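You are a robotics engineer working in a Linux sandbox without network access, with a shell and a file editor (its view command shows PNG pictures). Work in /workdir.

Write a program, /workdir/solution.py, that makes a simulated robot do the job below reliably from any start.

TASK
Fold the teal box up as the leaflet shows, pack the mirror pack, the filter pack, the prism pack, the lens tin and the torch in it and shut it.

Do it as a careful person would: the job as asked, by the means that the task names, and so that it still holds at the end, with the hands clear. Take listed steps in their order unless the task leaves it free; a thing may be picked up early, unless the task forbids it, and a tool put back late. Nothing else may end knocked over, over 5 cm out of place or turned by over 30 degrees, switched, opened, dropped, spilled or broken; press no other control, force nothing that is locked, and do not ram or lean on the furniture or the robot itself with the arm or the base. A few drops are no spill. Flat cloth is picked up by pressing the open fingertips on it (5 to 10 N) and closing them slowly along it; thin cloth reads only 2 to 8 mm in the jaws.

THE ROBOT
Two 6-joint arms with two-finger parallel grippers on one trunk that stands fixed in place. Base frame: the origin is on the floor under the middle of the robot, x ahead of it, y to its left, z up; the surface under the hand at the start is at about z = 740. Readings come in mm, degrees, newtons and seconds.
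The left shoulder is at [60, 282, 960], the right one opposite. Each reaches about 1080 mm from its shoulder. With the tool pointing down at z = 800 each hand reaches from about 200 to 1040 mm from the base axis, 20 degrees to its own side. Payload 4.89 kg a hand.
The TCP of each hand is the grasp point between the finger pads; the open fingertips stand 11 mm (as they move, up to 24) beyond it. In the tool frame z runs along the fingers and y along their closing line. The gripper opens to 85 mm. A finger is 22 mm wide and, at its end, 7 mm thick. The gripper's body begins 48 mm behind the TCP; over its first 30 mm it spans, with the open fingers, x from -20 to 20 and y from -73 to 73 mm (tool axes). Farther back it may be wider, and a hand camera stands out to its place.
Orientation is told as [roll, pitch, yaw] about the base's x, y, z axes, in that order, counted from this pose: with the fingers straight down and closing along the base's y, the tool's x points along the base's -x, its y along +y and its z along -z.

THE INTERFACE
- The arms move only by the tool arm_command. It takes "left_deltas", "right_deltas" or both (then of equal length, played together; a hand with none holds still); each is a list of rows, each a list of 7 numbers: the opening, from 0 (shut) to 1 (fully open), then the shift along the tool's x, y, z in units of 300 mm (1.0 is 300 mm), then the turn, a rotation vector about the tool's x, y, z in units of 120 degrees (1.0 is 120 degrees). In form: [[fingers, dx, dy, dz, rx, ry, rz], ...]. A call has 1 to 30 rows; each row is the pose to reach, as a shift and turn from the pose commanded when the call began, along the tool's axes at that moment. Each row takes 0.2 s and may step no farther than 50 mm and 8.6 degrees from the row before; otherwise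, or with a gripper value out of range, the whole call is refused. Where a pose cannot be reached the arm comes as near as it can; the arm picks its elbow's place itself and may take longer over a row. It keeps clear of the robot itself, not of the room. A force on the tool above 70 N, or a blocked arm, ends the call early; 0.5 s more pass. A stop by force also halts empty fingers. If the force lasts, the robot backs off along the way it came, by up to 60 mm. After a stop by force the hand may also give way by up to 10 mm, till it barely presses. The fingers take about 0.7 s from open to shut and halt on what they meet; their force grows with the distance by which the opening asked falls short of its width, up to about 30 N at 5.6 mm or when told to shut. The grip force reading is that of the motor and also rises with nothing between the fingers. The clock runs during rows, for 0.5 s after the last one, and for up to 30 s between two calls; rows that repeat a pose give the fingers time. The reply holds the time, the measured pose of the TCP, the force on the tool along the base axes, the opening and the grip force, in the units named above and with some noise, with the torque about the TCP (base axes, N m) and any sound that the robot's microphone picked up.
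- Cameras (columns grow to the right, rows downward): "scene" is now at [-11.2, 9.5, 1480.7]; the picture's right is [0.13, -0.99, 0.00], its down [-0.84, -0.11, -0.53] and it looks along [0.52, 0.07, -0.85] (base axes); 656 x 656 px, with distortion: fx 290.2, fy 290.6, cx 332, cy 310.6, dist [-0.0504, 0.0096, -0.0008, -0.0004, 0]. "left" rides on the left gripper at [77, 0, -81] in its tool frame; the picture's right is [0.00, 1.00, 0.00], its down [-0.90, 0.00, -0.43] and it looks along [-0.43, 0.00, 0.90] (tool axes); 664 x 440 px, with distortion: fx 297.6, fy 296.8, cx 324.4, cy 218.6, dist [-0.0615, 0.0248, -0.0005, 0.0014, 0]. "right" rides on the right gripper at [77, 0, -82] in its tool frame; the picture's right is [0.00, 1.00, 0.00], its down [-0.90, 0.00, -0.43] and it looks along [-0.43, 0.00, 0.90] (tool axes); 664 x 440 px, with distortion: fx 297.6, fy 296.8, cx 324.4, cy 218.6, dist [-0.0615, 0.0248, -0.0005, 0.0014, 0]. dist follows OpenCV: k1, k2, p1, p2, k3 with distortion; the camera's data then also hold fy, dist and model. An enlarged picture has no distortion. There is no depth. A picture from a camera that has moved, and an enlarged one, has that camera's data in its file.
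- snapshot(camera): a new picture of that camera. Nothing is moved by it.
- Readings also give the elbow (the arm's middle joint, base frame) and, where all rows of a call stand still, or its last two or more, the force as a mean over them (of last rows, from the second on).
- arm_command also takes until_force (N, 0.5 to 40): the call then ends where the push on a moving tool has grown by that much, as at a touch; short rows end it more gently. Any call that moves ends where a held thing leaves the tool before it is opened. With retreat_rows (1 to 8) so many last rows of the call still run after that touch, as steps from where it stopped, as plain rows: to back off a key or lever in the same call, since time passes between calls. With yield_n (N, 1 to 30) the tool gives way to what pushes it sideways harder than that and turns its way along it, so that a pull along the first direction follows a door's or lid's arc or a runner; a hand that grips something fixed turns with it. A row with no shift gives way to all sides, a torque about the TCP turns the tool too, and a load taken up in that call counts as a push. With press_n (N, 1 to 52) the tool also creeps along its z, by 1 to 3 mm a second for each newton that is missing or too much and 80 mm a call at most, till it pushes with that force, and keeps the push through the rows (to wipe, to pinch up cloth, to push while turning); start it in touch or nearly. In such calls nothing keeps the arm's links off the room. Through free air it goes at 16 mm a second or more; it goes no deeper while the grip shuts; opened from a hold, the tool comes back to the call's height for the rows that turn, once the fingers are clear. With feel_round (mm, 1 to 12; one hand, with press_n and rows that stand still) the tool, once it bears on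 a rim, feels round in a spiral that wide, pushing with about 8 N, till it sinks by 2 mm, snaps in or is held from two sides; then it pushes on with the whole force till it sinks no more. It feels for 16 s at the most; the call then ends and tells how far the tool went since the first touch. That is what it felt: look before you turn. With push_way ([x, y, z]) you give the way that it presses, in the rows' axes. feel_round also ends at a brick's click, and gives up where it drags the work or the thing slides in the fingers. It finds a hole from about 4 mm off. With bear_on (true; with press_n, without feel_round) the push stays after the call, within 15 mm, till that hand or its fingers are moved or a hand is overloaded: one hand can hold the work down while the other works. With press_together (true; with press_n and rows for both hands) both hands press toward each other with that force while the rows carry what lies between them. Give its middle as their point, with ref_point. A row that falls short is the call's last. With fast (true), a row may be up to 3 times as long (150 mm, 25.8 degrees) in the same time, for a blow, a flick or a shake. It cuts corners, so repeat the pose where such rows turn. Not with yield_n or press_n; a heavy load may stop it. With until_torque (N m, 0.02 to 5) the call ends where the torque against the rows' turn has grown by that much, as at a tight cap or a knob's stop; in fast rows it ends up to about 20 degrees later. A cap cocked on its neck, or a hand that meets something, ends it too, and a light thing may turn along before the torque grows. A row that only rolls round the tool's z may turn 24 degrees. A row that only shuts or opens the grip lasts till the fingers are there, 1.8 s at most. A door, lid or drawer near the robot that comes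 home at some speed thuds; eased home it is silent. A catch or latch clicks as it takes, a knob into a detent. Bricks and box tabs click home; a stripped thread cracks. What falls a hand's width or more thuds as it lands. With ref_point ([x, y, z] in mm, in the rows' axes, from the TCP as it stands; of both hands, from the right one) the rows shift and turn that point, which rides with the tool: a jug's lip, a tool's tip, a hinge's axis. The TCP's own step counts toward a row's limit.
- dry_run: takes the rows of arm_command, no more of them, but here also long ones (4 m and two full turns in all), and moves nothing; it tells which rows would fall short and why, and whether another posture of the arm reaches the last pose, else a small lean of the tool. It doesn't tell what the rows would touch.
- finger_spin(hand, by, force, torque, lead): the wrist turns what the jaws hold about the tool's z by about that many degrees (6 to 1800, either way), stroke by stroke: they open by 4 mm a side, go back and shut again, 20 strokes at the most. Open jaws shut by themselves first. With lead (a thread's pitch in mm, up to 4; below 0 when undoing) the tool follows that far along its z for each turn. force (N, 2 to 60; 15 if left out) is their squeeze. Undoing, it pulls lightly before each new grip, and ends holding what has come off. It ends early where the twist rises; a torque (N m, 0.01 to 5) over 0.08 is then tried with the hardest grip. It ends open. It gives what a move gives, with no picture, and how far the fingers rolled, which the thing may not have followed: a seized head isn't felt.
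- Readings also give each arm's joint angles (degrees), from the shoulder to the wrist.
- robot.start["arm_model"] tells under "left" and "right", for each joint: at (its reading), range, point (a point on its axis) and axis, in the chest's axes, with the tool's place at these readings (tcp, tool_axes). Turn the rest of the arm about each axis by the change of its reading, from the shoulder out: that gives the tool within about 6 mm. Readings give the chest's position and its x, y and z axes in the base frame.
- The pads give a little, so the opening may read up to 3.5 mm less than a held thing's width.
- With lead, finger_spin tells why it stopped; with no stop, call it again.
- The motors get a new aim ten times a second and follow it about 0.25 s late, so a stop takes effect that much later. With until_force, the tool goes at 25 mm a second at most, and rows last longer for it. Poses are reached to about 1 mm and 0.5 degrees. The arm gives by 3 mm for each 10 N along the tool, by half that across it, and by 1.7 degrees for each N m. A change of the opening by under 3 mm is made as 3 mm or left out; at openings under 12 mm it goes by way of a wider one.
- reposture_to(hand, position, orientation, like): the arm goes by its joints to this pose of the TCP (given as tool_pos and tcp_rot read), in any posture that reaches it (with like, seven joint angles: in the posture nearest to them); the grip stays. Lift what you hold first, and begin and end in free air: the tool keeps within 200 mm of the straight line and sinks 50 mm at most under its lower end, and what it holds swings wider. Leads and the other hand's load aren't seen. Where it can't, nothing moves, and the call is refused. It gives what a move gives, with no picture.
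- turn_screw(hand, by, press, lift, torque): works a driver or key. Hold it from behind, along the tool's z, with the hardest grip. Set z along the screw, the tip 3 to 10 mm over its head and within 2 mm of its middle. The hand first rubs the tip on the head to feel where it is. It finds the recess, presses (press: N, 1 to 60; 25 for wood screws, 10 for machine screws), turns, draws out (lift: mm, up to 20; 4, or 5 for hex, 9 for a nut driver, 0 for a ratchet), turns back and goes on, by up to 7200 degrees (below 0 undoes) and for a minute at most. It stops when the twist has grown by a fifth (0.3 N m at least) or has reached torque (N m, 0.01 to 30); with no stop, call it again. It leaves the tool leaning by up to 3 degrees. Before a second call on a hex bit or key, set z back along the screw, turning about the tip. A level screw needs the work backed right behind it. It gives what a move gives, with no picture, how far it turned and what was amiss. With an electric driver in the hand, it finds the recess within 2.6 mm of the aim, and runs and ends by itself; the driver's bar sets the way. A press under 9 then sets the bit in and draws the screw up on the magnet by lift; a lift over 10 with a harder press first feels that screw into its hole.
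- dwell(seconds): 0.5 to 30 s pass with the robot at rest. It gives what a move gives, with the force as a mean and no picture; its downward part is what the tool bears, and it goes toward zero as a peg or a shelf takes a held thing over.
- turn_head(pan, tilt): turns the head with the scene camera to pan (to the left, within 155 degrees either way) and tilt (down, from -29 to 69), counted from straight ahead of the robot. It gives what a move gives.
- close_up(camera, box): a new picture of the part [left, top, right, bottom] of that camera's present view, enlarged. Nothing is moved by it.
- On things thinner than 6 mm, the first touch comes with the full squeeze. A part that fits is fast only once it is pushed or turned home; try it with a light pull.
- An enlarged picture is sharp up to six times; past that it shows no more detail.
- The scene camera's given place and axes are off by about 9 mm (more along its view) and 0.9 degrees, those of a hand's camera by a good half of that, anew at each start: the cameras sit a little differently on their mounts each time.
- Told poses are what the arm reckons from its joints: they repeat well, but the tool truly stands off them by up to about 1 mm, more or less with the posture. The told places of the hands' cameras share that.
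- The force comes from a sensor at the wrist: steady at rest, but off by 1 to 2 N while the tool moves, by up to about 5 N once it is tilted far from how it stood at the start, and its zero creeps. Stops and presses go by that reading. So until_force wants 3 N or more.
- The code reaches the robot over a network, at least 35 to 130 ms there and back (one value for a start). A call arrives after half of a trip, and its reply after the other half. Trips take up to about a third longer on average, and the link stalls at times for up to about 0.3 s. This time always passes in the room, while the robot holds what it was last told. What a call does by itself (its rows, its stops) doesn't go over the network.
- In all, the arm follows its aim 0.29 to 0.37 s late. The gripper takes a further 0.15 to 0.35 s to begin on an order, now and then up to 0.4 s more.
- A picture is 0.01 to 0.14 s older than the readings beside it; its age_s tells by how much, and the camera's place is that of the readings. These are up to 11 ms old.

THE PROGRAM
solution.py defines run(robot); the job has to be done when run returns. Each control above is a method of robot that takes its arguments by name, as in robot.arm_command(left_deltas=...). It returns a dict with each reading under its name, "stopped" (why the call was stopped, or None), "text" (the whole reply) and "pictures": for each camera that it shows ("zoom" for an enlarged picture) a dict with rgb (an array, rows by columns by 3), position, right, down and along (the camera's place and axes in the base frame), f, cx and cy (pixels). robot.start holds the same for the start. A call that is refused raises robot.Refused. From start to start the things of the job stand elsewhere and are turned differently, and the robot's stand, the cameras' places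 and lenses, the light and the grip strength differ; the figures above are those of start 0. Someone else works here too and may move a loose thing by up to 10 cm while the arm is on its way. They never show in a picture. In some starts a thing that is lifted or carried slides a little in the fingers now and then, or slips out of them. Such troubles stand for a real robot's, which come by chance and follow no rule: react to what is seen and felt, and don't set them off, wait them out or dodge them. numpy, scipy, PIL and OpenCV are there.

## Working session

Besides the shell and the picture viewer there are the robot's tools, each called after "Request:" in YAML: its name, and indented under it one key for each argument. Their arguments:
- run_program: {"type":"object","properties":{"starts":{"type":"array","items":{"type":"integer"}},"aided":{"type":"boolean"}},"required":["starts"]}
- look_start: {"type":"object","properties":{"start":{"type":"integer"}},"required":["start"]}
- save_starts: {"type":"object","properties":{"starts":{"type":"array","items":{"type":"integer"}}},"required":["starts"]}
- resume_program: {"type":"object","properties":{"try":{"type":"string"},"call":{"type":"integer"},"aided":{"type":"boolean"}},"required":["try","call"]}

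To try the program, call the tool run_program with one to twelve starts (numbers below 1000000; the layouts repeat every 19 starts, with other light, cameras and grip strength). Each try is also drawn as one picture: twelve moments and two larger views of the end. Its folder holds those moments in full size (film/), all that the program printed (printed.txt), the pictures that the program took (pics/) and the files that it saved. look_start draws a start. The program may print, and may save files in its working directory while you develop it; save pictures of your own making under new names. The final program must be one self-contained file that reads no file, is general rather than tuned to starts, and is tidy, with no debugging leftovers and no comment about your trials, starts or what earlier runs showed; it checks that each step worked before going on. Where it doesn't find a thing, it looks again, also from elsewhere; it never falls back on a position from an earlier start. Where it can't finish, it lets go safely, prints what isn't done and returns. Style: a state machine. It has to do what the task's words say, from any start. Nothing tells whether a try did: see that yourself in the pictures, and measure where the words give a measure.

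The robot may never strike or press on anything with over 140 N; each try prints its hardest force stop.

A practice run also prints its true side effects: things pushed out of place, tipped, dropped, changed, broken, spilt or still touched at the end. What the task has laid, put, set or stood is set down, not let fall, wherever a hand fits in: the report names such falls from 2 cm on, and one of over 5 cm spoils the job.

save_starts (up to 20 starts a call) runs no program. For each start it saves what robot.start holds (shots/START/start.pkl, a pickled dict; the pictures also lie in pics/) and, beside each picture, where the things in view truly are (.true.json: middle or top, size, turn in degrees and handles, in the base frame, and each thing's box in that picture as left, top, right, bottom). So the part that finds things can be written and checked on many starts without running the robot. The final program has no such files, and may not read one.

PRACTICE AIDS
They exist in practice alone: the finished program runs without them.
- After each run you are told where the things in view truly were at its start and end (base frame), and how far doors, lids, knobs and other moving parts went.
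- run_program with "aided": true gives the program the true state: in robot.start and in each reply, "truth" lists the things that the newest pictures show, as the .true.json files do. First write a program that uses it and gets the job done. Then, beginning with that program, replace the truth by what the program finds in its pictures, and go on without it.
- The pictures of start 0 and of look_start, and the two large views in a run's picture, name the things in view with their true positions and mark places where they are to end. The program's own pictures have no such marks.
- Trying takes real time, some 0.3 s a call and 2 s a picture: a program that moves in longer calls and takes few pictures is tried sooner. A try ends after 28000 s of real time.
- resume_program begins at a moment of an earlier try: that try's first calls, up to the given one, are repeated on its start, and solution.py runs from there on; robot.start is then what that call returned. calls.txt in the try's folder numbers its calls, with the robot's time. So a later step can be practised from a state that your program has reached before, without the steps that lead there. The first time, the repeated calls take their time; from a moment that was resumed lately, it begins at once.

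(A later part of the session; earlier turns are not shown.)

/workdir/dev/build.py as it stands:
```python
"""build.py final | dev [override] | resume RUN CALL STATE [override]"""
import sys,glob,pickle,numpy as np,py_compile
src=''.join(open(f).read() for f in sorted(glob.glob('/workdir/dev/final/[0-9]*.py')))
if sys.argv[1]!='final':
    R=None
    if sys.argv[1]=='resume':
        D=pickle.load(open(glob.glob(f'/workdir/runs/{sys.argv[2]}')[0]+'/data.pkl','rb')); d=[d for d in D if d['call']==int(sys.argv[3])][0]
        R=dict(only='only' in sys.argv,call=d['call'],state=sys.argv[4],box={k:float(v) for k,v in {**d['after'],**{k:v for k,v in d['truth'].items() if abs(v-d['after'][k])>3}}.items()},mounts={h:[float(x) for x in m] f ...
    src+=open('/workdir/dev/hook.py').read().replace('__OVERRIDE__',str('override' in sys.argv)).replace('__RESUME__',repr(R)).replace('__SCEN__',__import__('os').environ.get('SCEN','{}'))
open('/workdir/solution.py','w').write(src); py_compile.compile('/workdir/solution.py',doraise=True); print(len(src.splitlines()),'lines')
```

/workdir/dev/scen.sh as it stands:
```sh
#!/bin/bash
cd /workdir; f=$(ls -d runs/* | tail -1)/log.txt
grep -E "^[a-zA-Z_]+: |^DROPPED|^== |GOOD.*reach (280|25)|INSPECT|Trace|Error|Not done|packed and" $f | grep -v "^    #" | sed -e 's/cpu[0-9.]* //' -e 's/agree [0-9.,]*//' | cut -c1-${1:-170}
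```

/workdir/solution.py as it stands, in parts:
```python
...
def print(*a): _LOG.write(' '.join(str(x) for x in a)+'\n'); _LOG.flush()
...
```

```bash
cd /workdir && bash dev/scen.sh 170 | tail -n +71 | grep -v "None truth" | head -50; awk '/DROPPED: torch -5/{f=1} f' runs/070_start148/log.txt | grep -v "reach 75" | cut -c1-170 | sed -n 8,40p
```

```text
pack_good: released
  INSPECT #702 1444s x=445.7(+0.7) y=294.9(-0.1) heading=-0.4(-0.4)   ['filt', 'lens', 'mirr', 'pris'] 
== pack_good  #702 1444s
  GOOD torch pic710 reach 280: ('443.3,300.3,744.0', 182.2, '') truth ([436.0, 289.0, 774.0], -178.0)
  GOOD torch pic712 reach 25: ('447.7,288.3,744.0', 181.6, '') truth ([436.0, 289.0, 774.0], -178.0)
  GOOD torch pic714 reach 25: ('447.2,290.1,744.0', 181.7, '') truth ([436.0, 289.0, 774.0], -178.0)
DROPPED: torch 30 60 -> 32.1,27.3,36.0 {'size': [62.0, 26.0, 18.0], 'yaw': 177.0, 'tilt': 12, 'foot_top_z': [761.0, 791.0]} pic 725
pack_good: released
  INSPECT #733 1489s x=445.8(+0.8) y=295.0(+1.0) heading=-0.4(-0.4)   ['filt', 'lens', 'mirr', 'pris'] 
== pack_good  #733 1489s
  GOOD torch pic741 reach 280: ('490.3,337.2,744.0', -14.4, '') truth ([478.0, 322.0, 776.0], 177.0)
  GOOD torch pic743 reach 25: ('490.6,316.3,744.0', 0.9, '') truth ([478.0, 322.0, 776.0], 177.0)
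  GOOD torch pic745 reach 25: ('489.3,323.6,744.0', 174.5, '') truth ([478.0, 322.0, 776.0], 177.0)
  GOOD torch pic747 reach 25: ('489.8,320.5,744.0', 176.7, '') truth ([478.0, 322.0, 776.0], 177.0)
  GOOD torch pic749 reach 25: ('489.6,321.7,744.0', 176.2, '') truth ([478.0, 322.0, 776.0], 177.0)
pack_good: the fingers don't get round the torch
  INSPECT #761 1531s x=445.6(+0.6) y=295.1(+0.1) heading=-0.4(-0.4)   ['filt', 'lens', 'mirr', 'pris'] 
== pack_good  #761 1531s
  GOOD torch pic775 reach 280: ('489.4,323.3,744.0', 173.4, '') truth ([478.0, 322.0, 776.0], 177.0)
  GOOD torch pic777 reach 25: ('489.8,320.7,744.0', -2.7, '') truth ([478.0, 322.0, 776.0], 177.0)
  GOOD torch pic779 reach 25: ('489.7,321.9,744.0', 176.3, '') truth ([478.0, 322.0, 776.0], 177.0)
pack_good: the fingers don't get round the torch
  INSPECT #791 1579s x=445.8(+0.8) y=295.2(+0.2) heading=-0.5(-0.5)   ['filt', 'lens', 'mirr', 'pris'] 
== pack_good  #791 1579s
  GOOD torch pic799 reach 280: ('490.0,337.0,744.0', -14.1, '') truth ([479.0, 322.0, 776.0], 177.0)
  GOOD torch pic801 reach 25: ('489.4,316.4,744.0', 1.1, '') truth ([479.0, 322.0, 776.0], 177.0)
  GOOD torch pic803 reach 25: ('489.5,323.6,744.0', 174.4, '') truth ([479.0, 322.0, 776.0], 177.0)
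  GOOD torch pic805 reach 25: ('489.6,320.7,744.0', -3.1, '') truth ([479.0, 322.0, 776.0], 177.0)
  GOOD torch pic807 reach 25: ('489.5,321.9,744.0', -3.8, '') truth ([479.0, 322.0, 776.0], 177.0)
pack_good: the fingers don't get round the torch
  INSPECT #819 1621s x=445.8(+0.8) y=295.3(+0.3) heading=-0.4(-0.4)   ['filt', 'lens', 'mirr', 'pris'] 
== pack_good  #819 1621s
  GOOD torch pic827 reach 280: ('490.1,337.1,744.0', -14.2, '') truth ([479.0, 322.0, 776.0], 177.0)
  GOOD torch pic829 reach 25: ('489.6,316.4,744.0', 0.8, '') truth ([479.0, 322.0, 776.0], 177.0)
  GOOD torch pic831 reach 25: ('490.0,323.6,744.0', -5.0, '') truth ([479.0, 322.0, 776.0], 177.0)
  GOOD torch pic833 reach 25: ('489.6,320.7,744.0', -3.1, '') truth ([479.0, 322.0, 776.0], 177.0)
  GOOD torch pic835 reach 25: ('489.8,321.7,744.0', -3.8, '') truth ([479.0, 322.0, 776.0], 177.0)
pack_good: the fingers don't get round the torch
  INSPECT #847 1663s x=445.8(+0.8) y=294.9(-0.1) heading=-0.4(-0.4)   ['filt', 'lens', 'mirr', 'pris'] 
== pack_good  #847 1663s
  GOOD torch pic855 reach 280: ('490.2,337.1,744.0', -14.2, '') truth ([479.0, 322.0, 776.0], 177.0)
  GOOD torch pic857 reach 25: ('489.8,316.7,744.0', 1.0, '') truth ([479.0, 322.0, 776.0], 177.0)
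  GOOD torch pic859 reach 25: ('489.9,323.5,744.0', 175.0, '') truth ([479.0, 322.0, 776.0], 177.0)
  GOOD torch pic861 reach 25: ('489.9,321.4,744.0', -3.3, '') truth ([479.0, 322.0, 776.0], 177.0)
pack_good: the fingers don't get round the torch
  INSPECT #873 1704s x=445.9(+0.9) y=295.3(+0.3) heading=-0.4(-0.4)   ['filt', 'lens', 'mirr', 'pris'] 
== pack_good  #873 1704s
  GOOD torch pic881 reach 280: ('490.4,336.9,744.0', -14.1, '') truth ([479.0, 322.0, 776.0], 177.0)
  GOOD torch pic883 reach 25: ('489.5,316.5,744.0', 1.2, '') truth ([479.0, 322.0, 776.0], 177.0)
  GOOD torch pic885 reach 25: ('489.8,323.5,744.0', 174.7, '') truth ([479.0, 322.0, 776.0], 177.0)
    #701 1444s L 24.4,0.1,265.0 F 1.0,0.4,0.9 g85/0 |  @445,295
  INSPECT #702 1444s cpu0.6 x=445.7(+0.7) y=294.9(-0.1) heading=-0.4(-0.4) agree 83.3,79.5  ['filt', 'lens', 'mirr', 'pris'] 
== pack_good  #702 1444s
    #703 1448s L 2.0,275.1,189.5 F 0.3,0.6,1.3 g85/0 |  @445,295
    #704 1449s R -3.1,-354.8,280.3 F -1.5,-0.4,-1.3 g85/0 |  @445,295
    #705 1452s R -41.8,-404.6,280.1 F -1.6,0.2,-0.9 g85/0 |  @445,295
  GOOD torch pic706 reach 280: None truth ([436.0, 289.0, 774.0], -178.0)
    #707 1454s R 87.4,-403.8,279.5 F -1.7,-0.4,-0.7 g85/0 |  @445,295
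  GOOD torch pic708 reach 280: None truth ([436.0, 289.0, 774.0], -178.0)
    #709 1456s R -44.2,-194.7,280.3 F -1.4,-0.5,-1.1 g85/0 |  @445,295
  GOOD torch pic710 reach 280: ('443.3,300.3,744.0', 182.2, '') truth ([436.0, 289.0, 774.0], -178.0)
    #711 1459s R -3.9,5.7,64.6 F -1.6,-0.9,-0.9 g42/0 |  @445,295
  GOOD torch pic712 reach 25: ('447.7,288.3,744.0', 181.6, '') truth ([436.0, 289.0, 774.0], -178.0)
    #713 1460s R 1.0,-6.5,64.5 F -1.8,-0.2,-1.1 g42/0 |  @445,295
  GOOD torch pic714 reach 25: ('447.2,290.1,744.0', 181.7, '') truth ([436.0, 289.0, 774.0], -178.0)
    #715 1464s R 1.0,-4.2,9.7 F -1.7,-0.2,-0.6 g42/0 |  @445,295
    #716 1466s R 0.9,-4.1,9.8 F -2.2,-0.3,-0.1 g26/36 |  @445,294
    #717 1467s R 1.0,-4.1,65.6 F -1.6,-0.5,-1.7 g26/37 |  @445,294
  CONFIRM #718 1467s cpu0.1 x=445.7(+0.7) y=294.9(+0.9) heading=-0.4(-0.4) agree 99.4   
  GOOD torch pic719 reach 15: ('453.1,291.6,800.0', 2.2, '') truth ([435.0, 290.0, 830.0], -178.0)
    #720 1468s R 1.0,-4.1,65.5 F -1.6,-0.5,-1.7 g26/37 |  @445,294
    #721 1470s R -10.5,30.4,66.1 F -1.6,-0.3,-1.9 g26/37 |  @445,294
    #722 1471s R -10.5,30.5,65.7 F -1.4,-0.2,-0.8 g38/0 |  @445,294
    #723 1473s R -10.6,30.5,130.3 F -1.8,-0.2,-1.0 g38/0 |  @445,294
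    #724 1474s  @445,294
DROPPED: torch 30 60 -> 32.1,27.3,36.0 {'size': [62.0, 26.0, 18.0], 'yaw': 177.0, 'tilt': 12, 'foot_top_z': [761.0, 791.0]} pic 725
pack_good: released
    #726 1476s L 2.5,274.8,235.0 F 0.9,-0.1,0.5 g85/0 |  @445,294
    #727 1477s R -9.9,30.2,174.9 F -1.8,-0.7,-0.9 g38/0 |  @445,294
    #728 1480s R -4.0,-354.9,190.2 F -1.9,-0.3,-0.7 g85/0 |  @445,294
    #729 1482s L 2.7,274.7,265.5 F 0.8,0.1,0.1 g85/0 |  @445,294
    #730 1485s L 67.3,25.4,266.6 F 0.8,0.1,0.3 g85/0 |  @445,294
    #732 1489s L 24.1,0.3,266.5 F 1.0,0.3,0.6 g85/0 |  @445,294
```

```bash
cd /workdir && python3 dev/build.py final && awk 'length>120{print FILENAME": "FNR": "length}' solution.py; python3 - <<'EOF'
import ast,re
src=open('/workdir/solution.py').read(); t=ast.parse(src)
names=set()
for n in ast.walk(t):
    if isinstance(n,(ast.FunctionDef,ast.ClassDef)): names.add(n.name)
for n in t.body:
    if isinstance(n,ast.Assign):
        for x in ast.walk(n.targets[0]):
            if isinstance(x,ast.Name): names.add(x.id)
print([n for n in names if len(re.findall(r'\b'+n+r'\b',src))<2])
attrs=set(re.findall(r'self\.(\w+)',src)); print([a for a in attrs if len(re.findall(r'\b'+a+r'\b',src))<2])
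print(re.findall(r'open\(|pickle|truth|import \w+',src))
EOF
cat dev/final/20_vision.py dev/final/50_poses.py
```

```text
1551 lines
['run']
[]
['import itertools', 'import re', 'import Counter', 'import Enum', 'import cv2', 'import numpy', 'import least_squares', 'import Rotation']
# ---------------------------------------------------------------------------- seeing the box

class View:
    """A picture with its camera; mount is the correction (shift, turn) of the camera's told pose."""

    def __init__(self, camera, picture, mount=np.zeros(6)):
        self.camera, self.picture = camera, picture
        self.rgb = np.asarray(picture["rgb"], np.float32)
        red, green, blue = cv2.split(cv2.GaussianBlur(self.rgb, (0, 0), 0.8))
        light = red + green + blue + 15
        self.green = 2 * green - red - blue
        self.teal = (((np.minimum(green, blue) - red) / light > 0.075) & (self.green / light > 0.09)
                     & (blue > 0.72 * green))
        self.wood = (red - blue) / light > 0.11
        self.dark = (light < 190) & ~self.teal
        self.set_mount(mount)

    def set_mount(self, mount):
        told = np.column_stack([self.picture[key] for key in ("right", "down", "along")])
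        self.axes = told @ rotation(mount[3:])
        self.position = self.picture["position"] + told @ mount[:3]

    def project(self, points):
        lens = self.picture
        local = (points - self.position) @ self.axes
        x, y = (np.clip(local[..., k] / np.maximum(local[..., 2], 1.0), -1.8, 1.8) for k in (0, 1))
        k1, k2, p1, p2, k3 = lens.get("dist", np.zeros(5))
        r2 = x * x + y * y
        gain = 1 + r2 * (k1 + r2 * (k2 + r2 * k3))
        x, y = (x * gain + 2 * p1 * x * y + p2 * (r2 + 2 * x * x),
                y * gain + 2 * p2 * x * y + p1 * (r2 + 2 * y * y))
        return np.stack([lens["f"] * x + lens["cx"], lens.get("fy", lens["f"]) * y + lens["cy"]], -1)

    def shows(self, pixels, margin=4):
        size = np.array(self.rgb.shape[1::-1])
        return ((pixels > margin) & (pixels < size - 1 - margin)).all(-1)


def sample(image, pixels):
    """An image's values at pixels of any shape; zero outside it."""
    grid = pixels.reshape(-1, pixels.shape[-2], 2).astype(np.float32)
    values = cv2.remap(np.asarray(image, np.float32), grid, None, cv2.INTER_LINEAR)
    return values.reshape(pixels.shape[:-1] + image.shape[2:])


def search_place(view, box, reach, swing):
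    """The place, within a reach and swing of the box's, at which its shape covers most teal and least table."""
    evidence = cv2.GaussianBlur(view.teal.astype(np.float32) - view.wood, (0, 0), 1.0)
    shape = box.to_box(box.outline_points())
    middles = np.array([shape[EDGE_PANEL == k].mean(0) for k in range(len(PANELS))])[EDGE_PANEL]
    shape = (shape + 0.15 * (middles - shape))[::6]
    step, turn_step = max(reach / 16, 8.0), 6.0
    while step > 1:
        offsets = np.arange(-reach, reach + 0.1, step)
        shifts = box.origin + np.array([(x, y, 0) for x in offsets for y in offsets])
        headings = box["heading"] + np.arange(-swing, swing + 0.1, turn_step)
        scores = np.array([sample(evidence, view.project(shifts[:, None] + shape @ turn(Z, h).T)).mean(1)
                           for h in headings])
        best = np.argwhere(scores >= scores.max() - 0.002)
        i, j = best[len(best) // 2]
        box = box.changed({"x": shifts[j, 0], "y": shifts[j, 1], "heading": wrap(headings[i])})
        reach, swing, step, turn_step = 1.5 * step, 1.5 * turn_step, step / 2, turn_step / 2
    return box, scores.max()


def meets_card(frames, eye, points, own, before):
    """Which rays from the eye through the points meet another panel, up to this far beyond the point."""
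    rays = points - eye
    limit = 1 + before / np.linalg.norm(rays, axis=1)
    met = np.zeros(len(points), bool)
    for index, (panel, axes, shift) in enumerate(zip(PANELS.values(), *frames)):
        start, ways = (eye - shift) @ axes, rays @ axes
        reach = -start[2] / np.where(np.abs(ways[:, 2]) < 1e-6, 1e-6, ways[:, 2])
        met |= (own != index) & (reach > 0) & (reach < limit) & contains(panel.outline, start + ways * reach[:, None])
    return met


# Points of panels and where a view shows them; the normals are a pixel long, and longer in close views.
Edges = namedtuple("Edges", "panel flat pixel normal")


def expected_edges(view, box, hinge="floor"):
    """Where the view should show the teal end, on the panels that hang on a hinge."""
    frames = box.frames()
    chosen = np.array([hangs_on(name, hinge) for name in PANELS])[EDGE_PANEL]
    panel, cut = EDGE_PANEL[chosen], EDGE_CUT[chosen]
    axes = frames[0][panel]
    middle = each_times(axes, EDGE_POINT[chosen]) + frames[1][panel]
    tangent, outward = each_times(axes, EDGE_TANGENT[chosen]), each_times(axes, EDGE_OUTWARD[chosen])
    to_eye = view.position - middle
    facing = (axes[:, :, 2] * to_eye).sum(1) / np.linalg.norm(to_eye, axis=1)
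    face = np.sign(facing)[:, None] * CARD / 2
    point = middle + axes[:, :, 2] * face
    pixel = view.project(point)
    along = view.project(point + tangent) - pixel
    length = np.linalg.norm(along, axis=1)
    normal = along[:, ::-1] * (1, -1) / (length[:, None] + 1e-9)
    rim_in_view = (outward * to_eye).sum(1) > 0
    beyond = point + 2.5 * outward - 2 * axes[:, :, 2] * face * rim_in_view[:, None]
    normal *= np.sign((normal * (view.project(beyond) - pixel)).sum(1))[:, None]
    rim = (normal * (view.project(middle - axes[:, :, 2] * face) - pixel)).sum(1)
    normal *= np.maximum(1, 300 / np.linalg.norm(to_eye, axis=1))[:, None]
    behind_finger = sample(view.dark, pixel[:, None] - normal[:, None] * vec(3, 6)[:, None]).min(1) > 0.5
    keep = (view.shows(pixel) & ~behind_finger & (length > 0.25) & (np.abs(facing) > 0.15)
            & ~meets_card(frames, view.position, point, panel, -0.5)
            & (cut & (rim > 1.0) | ~meets_card(frames, view.position, beyond, panel, 1000.0))
            & (cut | ~rim_in_view))
    return Edges(panel[keep], (EDGE_POINT[chosen] + Z * face)[keep], pixel[keep], normal[keep])


def find_edges(view, edges, reach):
    """For each expected edge, how far along its normal the teal ends, and how clearly (0 to 1)."""
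    if not len(edges.pixel):
        return np.zeros(0), np.zeros(0)
    steps = np.arange(-reach - 2, reach + 2.1, 0.5)
    lines = edges.pixel[:, None] + edges.normal[:, None] * steps[:, None]
    tangent = edges.normal[:, None, ::-1] * (1, -1)
    profile = np.mean([sample(view.green, lines + k * tangent) for k in (-1.5, 0, 1.5)], 0)
    drop = profile[:, :-4] - profile[:, 4:]
    inside = sample(view.teal, lines[:, :-8])
    clarity = np.clip(2.5 * drop[:, 2:-2] / (np.abs(profile[:, :-8]) + 15), 0, None) * inside
    peak = (drop[:, 2:-2] >= drop[:, 1:-3]) & (drop[:, 2:-2] > drop[:, 3:-1])
    offsets = steps[4:-4]
    merit = peak * np.minimum(clarity, 1) * (1 - 0.4 * (offsets / reach) ** 2)
    rows, best = np.arange(len(lines)), merit.argmax(1)
    before, at, after = (drop[rows, best + 2 + k] for k in (-1, 0, 1))
    fine = np.clip(0.25 * (after - before) / np.maximum(2 * at - before - after, 1e-3), -0.25, 0.25)
    return offsets[best] + fine, np.clip((merit[rows, best] - 0.2) / 0.5, 0, 1)


def agreement(views, box, hinge="floor", reach=2.0):
    """How clearly each expected edge of what hangs on a hinge is there."""
    return np.concatenate([find_edges(view, expected_edges(view, box, hinge), reach)[1] for view in views])


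def stray_teal(view, box):
    """How many teal pixels lie outside the box's shape."""
    covered = np.zeros(view.teal.shape, np.uint8)
    pixels = view.project(box.outline_points()).astype(np.int32)
    for index in range(len(PANELS)):
        cv2.fillConvexPoly(covered, cv2.convexHull(pixels[EDGE_PANEL == index]), 1)
    return (view.teal & (cv2.dilate(covered, np.ones((9, 9))) == 0)).sum()


def best_match(views, boxes, hinge="floor", reach=2.0):
    """Of several boxes, the one that has most of its edges in the views and leaves least teal unexplained."""
    return max(boxes, key=lambda box: (agreement(views, box, hinge, reach) - 0.4).sum()
               - sum(stray_teal(view, box) for view in views) / 100)


def fit(views, box, hinges=(), mounts=None, reaches=(16, 10, 6, 4, 2, 2)):
    """Fit the box's place and these creases to the edges in the views; given mounts are fitted too, in place."""
    names = PLACE + list(hinges)
    cameras = sorted({view.camera for view in views}) if mounts is not None else []
    first = np.array([box[name] for name in names] + [0.0] * 6 * len(cameras))
    spread = np.array([100.0] * 3 + [8.0] * len(hinges) + ([6.0] * 3 + [0.6] * 3) * len(cameras))
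    values = np.concatenate([first[:len(names)]] + [mounts[camera] for camera in cameras])

    def apply(values):
        for camera, mount in zip(cameras, values[len(names):].reshape(-1, 6)):
            mounts[camera] = mount
        for view in views if cameras else ():
            view.set_mount(mounts[view.camera])
        return box.changed(dict(zip(names, values)))

    def positions(values, found):
        axes, shifts = apply(values).frames()
        pixels = np.vstack([view.project(each_times(axes[edges.panel], edges.flat) + shifts[edges.panel])
                            for view, edges in zip(views, found)])
        normals = np.vstack([edges.normal for edges in found])
        return (pixels * normals).sum(1) / (normals ** 2).sum(1)

    for reach in reaches:
        found = [expected_edges(view, apply(values)) for view in views]
        offset, clarity = (np.concatenate(part) for part in
                           zip(*(find_edges(view, edges, reach) for view, edges in zip(views, found))))
        now = positions(values, found)
        slopes = np.column_stack([(positions(values + 0.05 * e, found) - now) / 0.05 for e in np.eye(len(values))])
        step = np.zeros(len(values))
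        for scale in (reach, reach / 2, reach / 4, reach / 4):
            weight = clarity / (1 + ((offset - slopes @ step) / scale) ** 2)
            step = np.linalg.solve((slopes.T * weight) @ slopes + np.diag(spread ** -2.0),
                                   (slopes.T * weight) @ offset + (first - values) / spread ** 2)
        values = values + step
    return apply(values)


def measure(views, box, expected):
    """The box as the views show it, where these creases were just to be bent to the expected angles."""
    hinges = list(expected)
    box = best_match(views, [fit(views, guess, hinges) for guess in (box.changed(expected), box)])
    for hinge in hinges:
        if (agreement(views, box, hinge) - 0.6).sum() < 0:
            guess = best_match(views, [box.changed({hinge: angle}) for angle in range(-20, 115, 3)], hinge, 4.0)
            box = best_match(views, [box, fit(views, guess, hinges, reaches=(6, 4, 2))])
    return box


def obstructed(views, points):
    """Which points of the table are in some view, and in none of them bare wood or card."""
    shown, bare = False, False
    for view in views:
        pixels = view.project(points)
        shown |= view.shows(pixels) & (sample(view.dark, pixels) < 0.5)
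        bare |= sample(cv2.blur(np.float32(view.wood | view.teal), (5, 5)), pixels) > 0.5
    return shown & ~bare


# ---------------------------------------------------------------------------- poses in the box frame

def placed(box, pose):
    """A pose of the box frame in the base frame."""
    return Pose(box.to_base(pose.tip), box.axes @ pose.axes, pose.opening)


def holding_pose(u, v, toward, lean):
    """The shut fingertips on the box's floor, the hand leaning out of the other's way."""
    return Pose(vec(u, v, CARD + HALF_FINGER * cos_sin(lean)[1]), upright(toward + 180, lean, toward), 0.0)


class Crease(namedtuple("Crease", "point out length camera_side")):
    """A crease of the flat blank, on whose panel the open hand works with the narrow faces of both fingers."""

    def pose(self, first, second=None):
        """The fingertips at these (distance, height) from the crease."""
        first, second = (self.out * distance + Z * height for distance, height in (first, second or first))
        y = -self.camera_side * unit(FINGER_SPAN * np.cross(Z, self.out) + first - second)
        x = unit(np.cross(Z, y))
        middle = self.point + (first + second) / 2 + self.out * HALF_FINGER
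        return fingers_at(middle, np.column_stack([x, y, np.cross(x, y)]), OPEN)

    def under(self, angle, radius, drop):
        """The fingertips under the panel's edge as it swings up."""
        c, s = cos_sin(angle)
        return self.pose((radius * c + s * CARD / 2, radius * s - drop))

    def over(self, angle, radius, height=0.0):
        """The fingertips on the outside of a panel that is bent past the upright about a crease at a height."""
        c, s = cos_sin(angle)
        return self.pose((radius * c + s * CARD / 2, height + radius * s + (1 - c) * CARD / 2))


def side_crease(side, u=0.0):
    return Crease(vec(u, SIGN[side] * HALF_WIDTH, 0), SIGN[side] * Y, 48.3, 1)


FRONT_CREASE = Crease(-HALF_LENGTH * X, -X, FRONT_EDGE - HALF_LENGTH, 1)
LID_CREASE = Crease(LID_HINGE * X, X, FLAP_EDGE - LID_HINGE, -1)


def ear_pose(side, end, angle, last):
    """The shut fingers behind an ear of a raised side, turned as they are to be at the last angle."""
    def way(angle):
        c, s = cos_sin(angle)
        return vec(end * c, -SIGN[side] * s, 0)

    push, normal = way(last + 90), way(angle + 90)
    axes = axes_from(-push, 0.09 * push - Z)
    thickness = HALF_FINGER * abs(axes[:, 0] @ normal) + 13 * abs(axes[:, 1] @ normal) + CARD / 2
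    return Pose(vec(end * EAR_HINGE, SIGN[side] * 87.5, 15) + 42 * way(angle) - thickness * normal, axes, 0.0)


# The inner pad's u, the fingertips' w and the opening that roll the inner wall down.
ROLL = [(-100, 82, 60), (-63, 71, 55), (-55, 55, 55), (-54.5, 42.4, 55), (-55.5, 40, 44), (-59.6, 32.5, 35),
        (-61, 20, 32), (-65, 13, 28), (-70, 10, 23), (-75, 10, 18), (-80, 10, 13)]


def astride_pose(u, w, opening):
    """The fingers astride the front wall, the inner one's pad at u."""
    return fingers_at(vec(u - opening / 2, -10, w), upright(90), opening)


def lid_frame(wall, lid):
    """The middle of the lid's crease, the way along the lid and the way off its inner face."""
    c, s = cos_sin(wall)
    crease = vec(HALF_LENGTH + WALL * c, 0, CARD / 2 + WALL * s)
    c, s = cos_sin(wall + lid)
    return crease, vec(c, 0, s), vec(-s, 0, c)


def wing_pinch(side, wall, lid, angle, opening, slant):
    """A wing at an angle between the pads, the hand slanting toward the lid's free end."""
    crease, along, inward = lid_frame(wall, lid)
    out = vec(*cos_sin(angle)) @ (SIGN[side] * Y, inward)
    c, s = cos_sin(slant)
    tip = crease + 120 * along + SIGN[side] * WING_HINGE * Y + (14 + HALF_FINGER * s) * out
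    return Pose(tip, axes_from(out, -c * out - s * along), opening)


def flap_pinch(wall, lid, angle, opening):
    """The flap at an angle between the pads, the hand slanting to the left."""
    crease, along, inward = lid_frame(wall, lid)
    out = vec(*cos_sin(angle)) @ (along, inward)
    c, s = cos_sin(35)
    return Pose(crease + LID_LENGTH * along + 20 * Y + (14 + HALF_FINGER * s) * out,
                axes_from(Y, -c * out - s * Y), opening)


def corner_pose(crease, out, inward, up, angle, depth, slant):
    """One fingertip on the lid's outside and one on that of a tab, which hangs on a crease at an angle."""
    c, s = cos_sin(angle)
    reach = depth * c + s * CARD / 2
    c, s = cos_sin(35)
    opening = (depth + CARD / 2) / s
    across, down = out * c + inward * s, inward * c - out * s
    middle = crease + out * (reach - opening * c) - inward * CARD / 2 + across * opening / 2
    c, s = cos_sin(slant)
    return fingers_at(middle - 9 * abs(s) * down, axes_from(up * c + down * s, down * c - up * s), opening)


def wing_corner(side, wall, lid, angle, slant=0.0, place=120.0):
    crease, along, inward = lid_frame(wall, lid)
    out = SIGN[side] * Y
    return corner_pose(crease + place * along + WING_HINGE * out, out, inward, along, angle, 25, slant)


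def flap_corner(wall, lid, angle):
    crease, along, inward = lid_frame(wall, lid)
    return corner_pose(crease + LID_LENGTH * along - 30 * Y, along, inward, -Y, angle, 26, 35)


def back_stop_pose(u, w):
    """The open fingers behind the back wall."""
    return fingers_at(vec(u + 10, -10, w), upright(0, 25, 0), OPEN)
```

```bash
cd /workdir && cp solution.py dev/solution_v2_final.py && rm -rf dev/final_v2 && cp -r dev/final dev/final_v2
```

```text
(no output)
```

Request:
run_program:
  starts: [224,225,226,227,228,229,230,231,232,233,234,235]
  aided: false

```text
start 224: the program ran to its end; ended at 1211 s after 523 calls; force stops 0; side effects: none; picture: runs/071_start224/film.png
truly, at the start (base frame, mm): teal box middle [436.0, 217.0, 741.0], turned -85.0 degrees; mirror pack middle [479.0, -84.0, 753.0], turned -94.0 degrees; teal box inside top [438.0, 217.0, 743.0], turned -85.0 degrees; filter pack middle [473.0, -174.0, 752.0], turned -94.0 degrees; prism pack middle [394.0, -79.0, 755.0], turned -94.0 degrees; lens tin middle [388.0, -168.0, 753.0], turned -94.0 degrees; torch middle [306.0, -118.0, 753.0], turned -94.0 degrees; teal box back wall middle [552.0, 226.0, 741.0], turned to -0.0 degrees (shut 90.0, open 0.0); teal box lid middle [662.0, 235.0, 741.0], turned to 0.0 degrees (shut 90.0, open 0.0); teal box left back ear middle [542.0, 336.0, 741.0], turned to 0.0 degrees (shut 90.0, open 0.0); teal box left lid wing middle [657.0, 336.0, 741.0], turned to 0.0 degrees (shut 90.0, open 0.0); teal box right back ear middle [560.0, 116.0, 741.0], turned to 0.0 degrees (shut 90.0, open 0.0); teal box right lid wing middle [673.0, 135.0, 741.0], turned to 0.0 degrees (shut 90.0, open 0.0); teal box left side middle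 [428.0, 327.0, 741.0], turned to 0.0 degrees (shut 90.0, open 0.0); teal box lid flap middle [768.0, 244.0, 741.0], turned to 0.0 degrees (shut 90.0, open 0.0); teal box right side middle [445.0, 107.0, 741.0], turned to 0.0 degrees (shut 90.0, open 0.0)
truly, at the end (base frame, mm): teal box middle [437.0, 292.0, 741.0], turned -90.0 degrees; teal box inside top [438.0, 292.0, 743.0], turned -90.0 degrees; cream goods tray middle [391.0, -123.0, 746.0], turned -94.0 degrees; teal box left lid wing middle [440.0, 374.0, 771.0], turned to 87.7 degrees (shut 90.0, open 0.0); teal box left side middle [437.0, 378.0, 766.0], turned to 89.4 degrees (shut 90.0, open 0.0); orange t-shirt middle [645.0, 705.0, 746.0], its own corners (two of the hem, then the upper outer ends) [[811.0, 829.0, 742.0], [479.0, 829.0, 742.0], [576.0, 726.0, 745.0], [714.0, 721.0, 745.0]], the middle of its top edge [645.0, 805.0, 746.0], 49% lying open; teal box lid middle [442.0, 292.0, 789.0], turned to 90.9 degrees (shut 90.0, open 0.0); teal box right side middle [436.0, 205.0, 766.0], turned to 89.2 degrees (shut 90.0, open 0.0); teal box right lid wing middle [438.0, 209.0, 771.0], turned to 87.7 degrees (shut 90.0, open 0.0); teal box wall top middle [348.0, 292.0, 790.0], turned to 90.3 degrees (shut 90.0, open 0.0); teal box back wall middle [529.0, 291.0, 766.0], turned to 89.1 degrees (shut 90.0, open 0.0); teal box lid flap middle [356.0, 292.0, 770.0], turned to 89.0 degrees (shut 90.0, open 0.0); teal box inner wall middle [352.0, 292.0, 766.0], turned to 88.9 degrees (shut 90.0, open 0.0); teal box front wall middle [345.0, 292.0, 766.0], turned to 89.4 degrees (shut 90.0, open 0.0); blue cloth middle [611.0, -359.0, 766.0], its own corners [[733.0, -355.0, 745.0], [625.0, -395.0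, 745.0], [490.0, -385.0, 764.0], [623.0, -365.0, 792.0]], 20% lying open; grey tray middle [635.0, -385.0, 752.0], turned 180.0 degrees
truly, parts that move: teal box back wall turns from 90 (shut) to 0 (open) degrees: -0 at the start, -0.2 to 90.5 on the way, 89.1 at the end; teal box lid turns from 90 (shut) to 0 (open) degrees: 0 at the start, -0.2 to 90.9 on the way, 90.9 at the end; teal box left back ear turns from 90 (shut) to 0 (open) degrees: 0 at the start, -27.9 to 143 on the way, 89.5 at the end; teal box left lid wing turns from 90 (shut) to 0 (open) degrees: 0 at the start, -0.1 to 128.7 on the way, 87.7 at the end; teal box right back ear turns from 90 (shut) to 0 (open) degrees: 0 at the start, -27.9 to 145.2 on the way, 89.6 at the end; teal box right lid wing turns from 90 (shut) to 0 (open) degrees: 0 at the start, 0 to 126.8 on the way, 87.7 at the end; teal box left side turns from 90 (shut) to 0 (open) degrees: 0 at the start, 0 to 146.7 on the way, 89.4 at the end; teal box lid flap turns from 90 (shut) to 0 (open) degrees: 0 at the start, 0 to 123.7 on the way, 89 at the end
The box is packed and shut.

start 225: the program ran to its end; ended at 1230 s after 560 calls; force stops 0; side effects: none; picture: runs/071_start225/film.png
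truly, at the start (base frame, mm): teal box middle [508.0, 238.0, 741.0], turned 24.0 degrees; mirror pack middle [302.0, -56.0, 753.0], turned -9.0 degrees; teal box inside top [507.0, 239.0, 743.0], turned 24.0 degrees; filter pack middle [391.0, -70.0, 752.0], turned -9.0 degrees; prism pack middle [289.0, -140.0, 755.0], turned -9.0 degrees; lens tin middle [378.0, -154.0, 753.0], turned -9.0 degrees; torch middle [320.0, -231.0, 753.0], turned -9.0 degrees; blue cloth middle [611.0, -359.0, 766.0], its own corners [[733.0, -355.0, 745.0], [625.0, -395.0, 745.0], [490.0, -385.0, 764.0], [623.0, -365.0, 792.0]], 20% lying open; teal box right side middle [609.0, 284.0, 741.0], turned to 0.0 degrees (shut 90.0, open 0.0); teal box right front ear middle [657.0, 176.0, 741.0], turned to -0.0 degrees (shut 90.0, open 0.0); grey tray middle [635.0, -385.0, 752.0], turned 180.0 degrees; teal box front wall middle [555.0, 132.0, 741.0], turned to -0.0 degrees (shut 90.0, open 0.0); teal box wall top middle [567.0, 107.0, 741.0], turned to -0.0 degrees (shut 90.0, open 0.0); teal box inner wall middle [578.0, 83.0, 741.0], turned to 0.0 degrees (shut 90.0, open 0.0); teal box right back ear middle [561.0, 388.0, 741.0], turned to 0.0 degrees (shut 90.0, open 0.0); teal box back wall middle [460.0, 343.0, 741.0], turned to -0.0 degrees (shut 90.0, open 0.0)
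truly, at the end (base frame, mm): teal box middle [436.0, 294.0, 741.0], turned -90.0 degrees; teal box inside top [438.0, 294.0, 743.0], turned -90.0 degrees; cream goods tray middle [333.0, -147.0, 746.0], turned -9.0 degrees; teal box left lid wing middle [439.0, 377.0, 771.0], turned to 87.8 degrees (shut 90.0, open 0.0); teal box left side middle [436.0, 381.0, 766.0], turned to 89.9 degrees (shut 90.0, open 0.0); orange t-shirt middle [645.0, 705.0, 746.0], its own corners (two of the hem, then the upper outer ends) [[811.0, 829.0, 742.0], [479.0, 829.0, 742.0], [576.0, 726.0, 745.0], [714.0, 721.0, 745.0]], the middle of its top edge [645.0, 805.0, 746.0], 49% lying open; teal box lid middle [442.0, 294.0, 789.0], turned to 91.5 degrees (shut 90.0, open 0.0); teal box right side middle [436.0, 208.0, 766.0], turned to 90.0 degrees (shut 90.0, open 0.0); teal box right lid wing middle [439.0, 212.0, 771.0], turned to 87.8 degrees (shut 90.0, open 0.0); teal box wall top middle [348.0, 295.0, 789.0], turned to 92.3 degrees (shut 90.0, open 0.0); teal box back wall middle [528.0, 294.0, 766.0], turned to 88.6 degrees (shut 90.0, open 0.0); teal box lid flap middle [355.0, 295.0, 769.0], turned to 88.3 degrees (shut 90.0, open 0.0); teal box inner wall middle [351.0, 295.0, 766.0], turned to 86.9 degrees (shut 90.0, open 0.0); teal box front wall middle [344.0, 295.0, 766.0], turned to 89.4 degrees (shut 90.0, open 0.0); blue cloth middle [611.0, -359.0, 766.0], its own corners [[733.0, -355.0, 745.0], [625.0, -395.0, 745.0], [490.0, -385.0, 764.0], [623.0, -365.0, 792.0]], 20% lying open; grey tray middle [635.0, -385.0, 752.0], turned 180.0 degrees
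truly, parts that move: teal box right side turns from 90 (shut) to 0 (open) degrees: 0 at the start, 0 to 146.6 on the way, 90 at the end; teal box right front ear turns from 90 (shut) to 0 (open) degrees: -0 at the start, -27.9 to 136.4 on the way, 89.6 at the end; teal box front wall turns from 90 (shut) to 0 (open) degrees: -0 at the start, -0 to 90.7 on the way, 89.4 at the end; teal box wall top turns from 90 (shut) to 0 (open) degrees: -0 at the start, -0 to 98.3 on the way, 92.3 at the end; teal box inner wall turns from 90 (shut) to 0 (open) degrees: 0 at the start, 0 to 108.4 on the way, 86.9 at the end; teal box right back ear turns from 90 (shut) to 0 (open) degrees: 0 at the start, -27.9 to 144.9 on the way, 89.5 at the end; teal box back wall turns from 90 (shut) to 0 (open) degrees: -0 at the start, -0.2 to 90.5 on the way, 88.6 at the end; teal box left front ear turns from 90 (shut) to 0 (open) degrees: -0 at the start, -35.1 to 136 on the way, 89.6 at the end
pack_good: the filter pack is not where it was
The box is packed and shut.

start 226: the program ran to its end; ended at 1195 s after 531 calls; force stops 0; side effects: none; picture: runs/071_start226/film.png
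truly, at the start (base frame, mm): teal box middle [526.0, 225.0, 741.0], turned -70.0 degrees; mirror pack middle [334.0, -20.0, 753.0], turned 0.0 degrees; teal box inside top [527.0, 225.0, 743.0], turned -70.0 degrees; filter pack middle [424.0, -20.0, 752.0], turned 0.0 degrees; prism pack middle [334.0, -105.0, 755.0], turned 0.0 degrees; lens tin middle [424.0, -105.0, 753.0], turned 0.0 degrees; torch middle [379.0, -190.0, 753.0], turned 0.0 degrees; teal box back wall middle [635.0, 264.0, 741.0], turned to -0.0 degrees (shut 90.0, open 0.0); blue cloth middle [611.0, -359.0, 766.0], its own corners [[733.0, -355.0, 745.0], [625.0, -395.0, 745.0], [490.0, -385.0, 764.0], [623.0, -365.0, 792.0]], 20% lying open; teal box right back ear middle [672.0, 160.0, 741.0], turned to 0.0 degrees (shut 90.0, open 0.0); teal box right side middle [563.0, 121.0, 741.0], turned to 0.0 degrees (shut 90.0, open 0.0); teal box left back ear middle [596.0, 368.0, 741.0], turned to 0.0 degrees (shut 90.0, open 0.0); grey tray middle [635.0, -385.0, 752.0], turned 180.0 degrees; teal box left side middle [488.0, 329.0, 741.0], turned to 0.0 degrees (shut 90.0, open 0.0); teal box lid middle [738.0, 302.0, 741.0], turned to 0.0 degrees (shut 90.0, open 0.0); teal box right lid wing middle [776.0, 209.0, 741.0], turned to 0.0 degrees (shut 90.0, open 0.0)
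truly, at the end (base frame, mm): teal box middle [437.0, 297.0, 741.0], turned -91.0 degrees; teal box inside top [439.0, 297.0, 743.0], turned -91.0 degrees; cream goods tray middle [379.0, -105.0, 746.0], turned 0.0 degrees; teal box left lid wing middle [441.0, 380.0, 771.0], turned to 87.7 degrees (shut 90.0, open 0.0); teal box left side middle [439.0, 384.0, 766.0], turned to 89.6 degrees (shut 90.0, open 0.0); orange t-shirt middle [645.0, 705.0, 746.0], its own corners (two of the hem, then the upper outer ends) [[811.0, 829.0, 742.0], [479.0, 829.0, 742.0], [576.0, 726.0, 745.0], [714.0, 721.0, 745.0]], the middle of its top edge [645.0, 805.0, 746.0], 49% lying open; teal box lid middle [443.0, 297.0, 790.0], turned to 90.8 degrees (shut 90.0, open 0.0); teal box right side middle [436.0, 210.0, 766.0], turned to 89.2 degrees (shut 90.0, open 0.0); teal box right lid wing middle [438.0, 214.0, 771.0], turned to 87.7 degrees (shut 90.0, open 0.0); teal box wall top middle [349.0, 299.0, 790.0], turned to 90.3 degrees (shut 90.0, open 0.0); teal box lid flap middle [356.0, 298.0, 770.0], turned to 89.2 degrees (shut 90.0, open 0.0); teal box back wall middle [529.0, 295.0, 766.0], turned to 89.1 degrees (shut 90.0, open 0.0); teal box inner wall middle [353.0, 298.0, 766.0], turned to 88.8 degrees (shut 90.0, open 0.0); teal box front wall middle [346.0, 299.0, 766.0], turned to 89.4 degrees (shut 90.0, open 0.0); blue cloth middle [611.0, -359.0, 766.0], its own corners [[733.0, -355.0, 745.0], [625.0, -395.0, 745.0], [490.0, -385.0, 764.0], [623.0, -365.0, 792.0]], 20% lying open; grey tray middle [635.0, -385.0, 752.0], turned 180.0 degrees
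truly, parts that move: teal box back wall turns from 90 (shut) to 0 (open) degrees: -0 at the start, -0.3 to 90.3 on the way, 89.1 at the end; teal box right back ear turns from 90 (shut) to 0 (open) degrees: 0 at the start, -23.8 to 147.4 on the way, 89.5 at the end; teal box right side turns from 90 (shut) to 0 (open) degrees: 0 at the start, 0 to 144.6 on the way, 89.2 at the end; teal box left back ear turns from 90 (shut) to 0 (open) degrees: 0 at the start, -27.9 to 143.1 on the way, 89.5 at the end; teal box left side turns from 90 (shut) to 0 (open) degrees: 0 at the start, 0 to 146.6 on the way, 89.6 at the end; teal box lid turns from 90 (shut) to 0 (open) degrees: 0 at the start, -0.3 to 90.8 on the way, 90.8 at the end; teal box right lid wing turns from 90 (shut) to 0 (open) degrees: 0 at the start, 0 to 125.9 on the way, 87.7 at the end; teal box right front ear turns from 90 (shut) to 0 (open) degrees: -0 at the start, -23.8 to 135.5 on the way, 89.6 at the end
The box is packed and shut.

start 227: the program ran to its end; ended at 1297 s after 567 calls; force stops 0; side effects: none; picture: runs/071_start227/film.png
truly, at the start (base frame, mm): teal box middle [517.0, 192.0, 741.0], turned 34.0 degrees; mirror pack middle [340.0, -156.0, 753.0], turned 75.0 degrees; teal box inside top [516.0, 193.0, 743.0], turned 34.0 degrees; filter pack middle [364.0, -69.0, 752.0], turned 75.0 degrees; prism pack middle [422.0, -178.0, 755.0], turned 75.0 degrees; lens tin middle [446.0, -91.0, 753.0], turned 75.0 degrees; torch middle [516.0, -157.0, 753.0], turned 75.0 degrees; teal box right front ear middle [674.0, 157.0, 741.0], turned to -0.0 degrees (shut 90.0, open 0.0); teal box front wall middle [582.0, 96.0, 741.0], turned to -0.0 degrees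 (shut 90.0, open 0.0); teal box right side middle [608.0, 254.0, 741.0], turned to 0.0 degrees (shut 90.0, open 0.0); teal box wall top middle [597.0, 74.0, 741.0], turned to -0.0 degrees (shut 90.0, open 0.0); teal box inner wall middle [613.0, 51.0, 741.0], turned to 0.0 degrees (shut 90.0, open 0.0); teal box left front ear middle [492.0, 33.0, 741.0], turned to -0.0 degrees (shut 90.0, open 0.0); teal box right back ear middle [543.0, 349.0, 741.0], turned to 0.0 degrees (shut 90.0, open 0.0); blue cloth middle [661.0, -408.0, 766.0], its own corners [[783.0, -405.0, 745.0], [675.0, -445.0, 745.0], [540.0, -435.0, 764.0], [673.0, -415.0, 792.0]], 20% lying open; teal box left side middle [425.0, 129.0, 741.0], turned to 0.0 degrees (shut 90.0, open 0.0)
truly, at the end (base frame, mm): teal box middle [439.0, 292.0, 741.0], turned -91.0 degrees; teal box inside top [440.0, 292.0, 743.0], turned -91.0 degrees; cream goods tray middle [434.0, -135.0, 746.0], turned 75.0 degrees; teal box left lid wing middle [443.0, 375.0, 770.0], turned to 87.8 degrees (shut 90.0, open 0.0); teal box left side middle [440.0, 379.0, 766.0], turned to 89.7 degrees (shut 90.0, open 0.0); teal box lid middle [444.0, 292.0, 789.0], turned to 91.1 degrees (shut 90.0, open 0.0); teal box right side middle [437.0, 206.0, 766.0], turned to 89.7 degrees (shut 90.0, open 0.0); teal box right lid wing middle [439.0, 209.0, 770.0], turned to 87.8 degrees (shut 90.0, open 0.0); teal box wall top middle [350.0, 294.0, 789.0], turned to 92.0 degrees (shut 90.0, open 0.0); orange t-shirt middle [698.0, 653.0, 746.0], its own corners (two of the hem, then the upper outer ends) [[861.0, 779.0, 742.0], [528.0, 770.0, 742.0], [632.0, 674.0, 745.0], [763.0, 672.0, 745.0]], the middle of its top edge [695.0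, 755.0, 746.0], 49% lying open; teal box lid flap middle [358.0, 294.0, 769.0], turned to 88.9 degrees (shut 90.0, open 0.0); teal box back wall middle [530.0, 290.0, 766.0], turned to 89.2 degrees (shut 90.0, open 0.0); teal box inner wall middle [354.0, 294.0, 766.0], turned to 87.2 degrees (shut 90.0, open 0.0); teal box front wall middle [347.0, 294.0, 766.0], turned to 89.4 degrees (shut 90.0, open 0.0)
truly, parts that move: teal box right front ear turns from 90 (shut) to 0 (open) degrees: -0 at the start, -27.9 to 138.2 on the way, 89.6 at the end; teal box front wall turns from 90 (shut) to 0 (open) degrees: -0 at the start, -0 to 91 on the way, 89.4 at the end; teal box right side turns from 90 (shut) to 0 (open) degrees: 0 at the start, 0 to 146.5 on the way, 89.7 at the end; teal box wall top turns from 90 (shut) to 0 (open) degrees: -0 at the start, -0 to 97.7 on the way, 92 at the end; teal box inner wall turns from 90 (shut) to 0 (open) degrees: 0 at the start, 0 to 107.7 on the way, 87.2 at the end; teal box left front ear turns from 90 (shut) to 0 (open) degrees: -0 at the start, -39.2 to 136.6 on the way, 89.6 at the end; teal box right back ear turns from 90 (shut) to 0 (open) degrees: 0 at the start, -27.9 to 147.6 on the way, 89.5 at the end; teal box left side turns from 90 (shut) to 0 (open) degrees: 0 at the start, 0 to 149.3 on the way, 89.7 at the end
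pack_good: a good has slipped out of the fingers
The box is packed and shut.

start 228: the program ran to its end; ended at 1174 s after 523 calls; force stops 0; side effects: none; picture: runs/071_start228/film.png
truly, at the start (base frame, mm): teal box middle [476.0, 216.0, 741.0], turned -80.0 degrees; mirror pack middle [486.0, -93.0, 753.0], turned -90.0 degrees; teal box inside top [478.0, 216.0, 743.0], turned -80.0 degrees; filter pack middle [486.0, -183.0, 752.0], turned -90.0 degrees; prism pack middle [401.0, -93.0, 755.0], turned -90.0 degrees; lens tin middle [401.0, -183.0, 753.0], turned -90.0 degrees; torch middle [316.0, -137.0, 753.0], turned -90.0 degrees; blue cloth middle [611.0, -359.0, 766.0], its own corners [[733.0, -355.0, 745.0], [625.0, -395.0, 745.0], [490.0, -385.0, 764.0], [623.0, -365.0, 792.0]], 20% lying open; grey tray middle [635.0, -385.0, 752.0], turned 180.0 degrees; kit box leaflet middle [895.0, -155.0, 873.0], turned -90.0 degrees; teal box right side middle [494.0, 107.0, 741.0], turned to 0.0 degrees (shut 90.0, open 0.0); teal box back wall middle [590.0, 235.0, 741.0], turned to -0.0 degrees (shut 90.0, open 0.0); teal box right back ear middle [608.0, 126.0, 741.0], turned to 0.0 degrees (shut 90.0, open 0.0); teal box left side middle [458.0, 325.0, 741.0], turned to 0.0 degrees (shut 90.0, open 0.0); teal box front wall middle [362.0, 197.0, 741.0], turned to -0.0 degrees (shut 90.0, open 0.0); teal box right front ear middle [379.0, 87.0, 741.0], turned to -0.0 degrees (shut 90.0, open 0.0)
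truly, at the end (base frame, mm): teal box middle [436.0, 293.0, 741.0], turned -89.0 degrees; teal box inside top [437.0, 293.0, 743.0], turned -89.0 degrees; cream goods tray middle [396.0, -138.0, 746.0], turned -90.0 degrees; teal box left lid wing middle [437.0, 376.0, 771.0], turned to 87.7 degrees (shut 90.0, open 0.0); teal box left side middle [434.0, 380.0, 766.0], turned to 89.6 degrees (shut 90.0, open 0.0); orange t-shirt middle [645.0, 705.0, 746.0], its own corners (two of the hem, then the upper outer ends) [[811.0, 829.0, 742.0], [479.0, 829.0, 742.0], [576.0, 726.0, 745.0], [714.0, 721.0, 745.0]], the middle of its top edge [645.0, 805.0, 746.0], 49% lying open; teal box lid middle [442.0, 294.0, 789.0], turned to 91.5 degrees (shut 90.0, open 0.0); teal box right side middle [437.0, 207.0, 766.0], turned to 89.4 degrees (shut 90.0, open 0.0); teal box right lid wing middle [440.0, 211.0, 771.0], turned to 87.7 degrees (shut 90.0, open 0.0); teal box wall top middle [347.0, 292.0, 789.0], turned to 91.7 degrees (shut 90.0, open 0.0); teal box back wall middle [528.0, 295.0, 766.0], turned to 88.5 degrees (shut 90.0, open 0.0); teal box lid flap middle [355.0, 292.0, 770.0], turned to 88.4 degrees (shut 90.0, open 0.0); teal box inner wall middle [351.0, 292.0, 766.0], turned to 87.4 degrees (shut 90.0, open 0.0); teal box front wall middle [344.0, 292.0, 766.0], turned to 89.4 degrees (shut 90.0, open 0.0); blue cloth middle [611.0, -359.0, 766.0], its own corners [[733.0, -355.0, 745.0], [625.0, -395.0, 745.0], [490.0, -385.0, 764.0], [623.0, -365.0, 792.0]], 20% lying open; grey tray middle [635.0, -385.0, 752.0], turned 180.0 degrees
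truly, parts that move: teal box right side turns from 90 (shut) to 0 (open) degrees: 0 at the start, 0 to 146 on the way, 89.4 at the end; teal box back wall turns from 90 (shut) to 0 (open) degrees: -0 at the start, -0.1 to 89.8 on the way, 88.5 at the end; teal box right back ear turns from 90 (shut) to 0 (open) degrees: 0 at the start, -27.7 to 145.2 on the way, 89.5 at the end; teal box left side turns from 90 (shut) to 0 (open) degrees: 0 at the start, 0 to 146.5 on the way, 89.6 at the end; teal box front wall turns from 90 (shut) to 0 (open) degrees: -0 at the start, -0 to 90.5 on the way, 89.4 at the end; teal box right front ear turns from 90 (shut) to 0 (open) degrees: -0 at the start, -27.7 to 136.6 on the way, 89.6 at the end; teal box left back ear turns from 90 (shut) to 0 (open) degrees: 0 at the start, -27.9 to 144.2 on the way, 89.5 at the end; teal box lid turns from 90 (shut) to 0 (open) degrees: 0 at the start, -0.2 to 91.5 on the way, 91.5 at the end
The box is packed and shut.

start 229: the program ran to its end; ended at 1184 s after 521 calls; force stops 0; side effects: none; picture: runs/071_start229/film.png
truly, at the start (base frame, mm): teal box middle [392.0, 234.0, 741.0], turned -74.0 degrees; mirror pack middle [473.0, -91.0, 753.0], turned -82.0 degrees; teal box inside top [393.0, 234.0, 743.0], turned -74.0 degrees; filter pack middle [486.0, -180.0, 752.0], turned -82.0 degrees; prism pack middle [389.0, -104.0, 755.0], turned -82.0 degrees; lens tin middle [402.0, -193.0, 753.0], turned -82.0 degrees; torch middle [311.0, -160.0, 753.0], turned -82.0 degrees; blue cloth middle [611.0, -358.0, 766.0], its own corners [[733.0, -355.0, 745.0], [625.0, -395.0, 745.0], [490.0, -385.0, 764.0], [623.0, -365.0, 792.0]], 20% lying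 open; grey tray middle [635.0, -385.0, 752.0], turned -180.0 degrees; kit box leaflet middle [888.0, -187.0, 873.0], turned -90.0 degrees; teal box right lid wing middle [640.0, 200.0, 741.0], turned to 0.0 degrees (shut 90.0, open 0.0); teal box right back ear middle [533.0, 159.0, 741.0], turned to 0.0 degrees (shut 90.0, open 0.0); teal box lid middle [609.0, 296.0, 741.0], turned to 0.0 degrees (shut 90.0, open 0.0); teal box back wall middle [503.0, 266.0, 741.0], turned to -0.0 degrees (shut 90.0, open 0.0); teal box right side middle [422.0, 127.0, 741.0], turned to 0.0 degrees (shut 90.0, open 0.0); teal box lid flap middle [711.0, 325.0, 741.0], turned to 0.0 degrees (shut 90.0, open 0.0)
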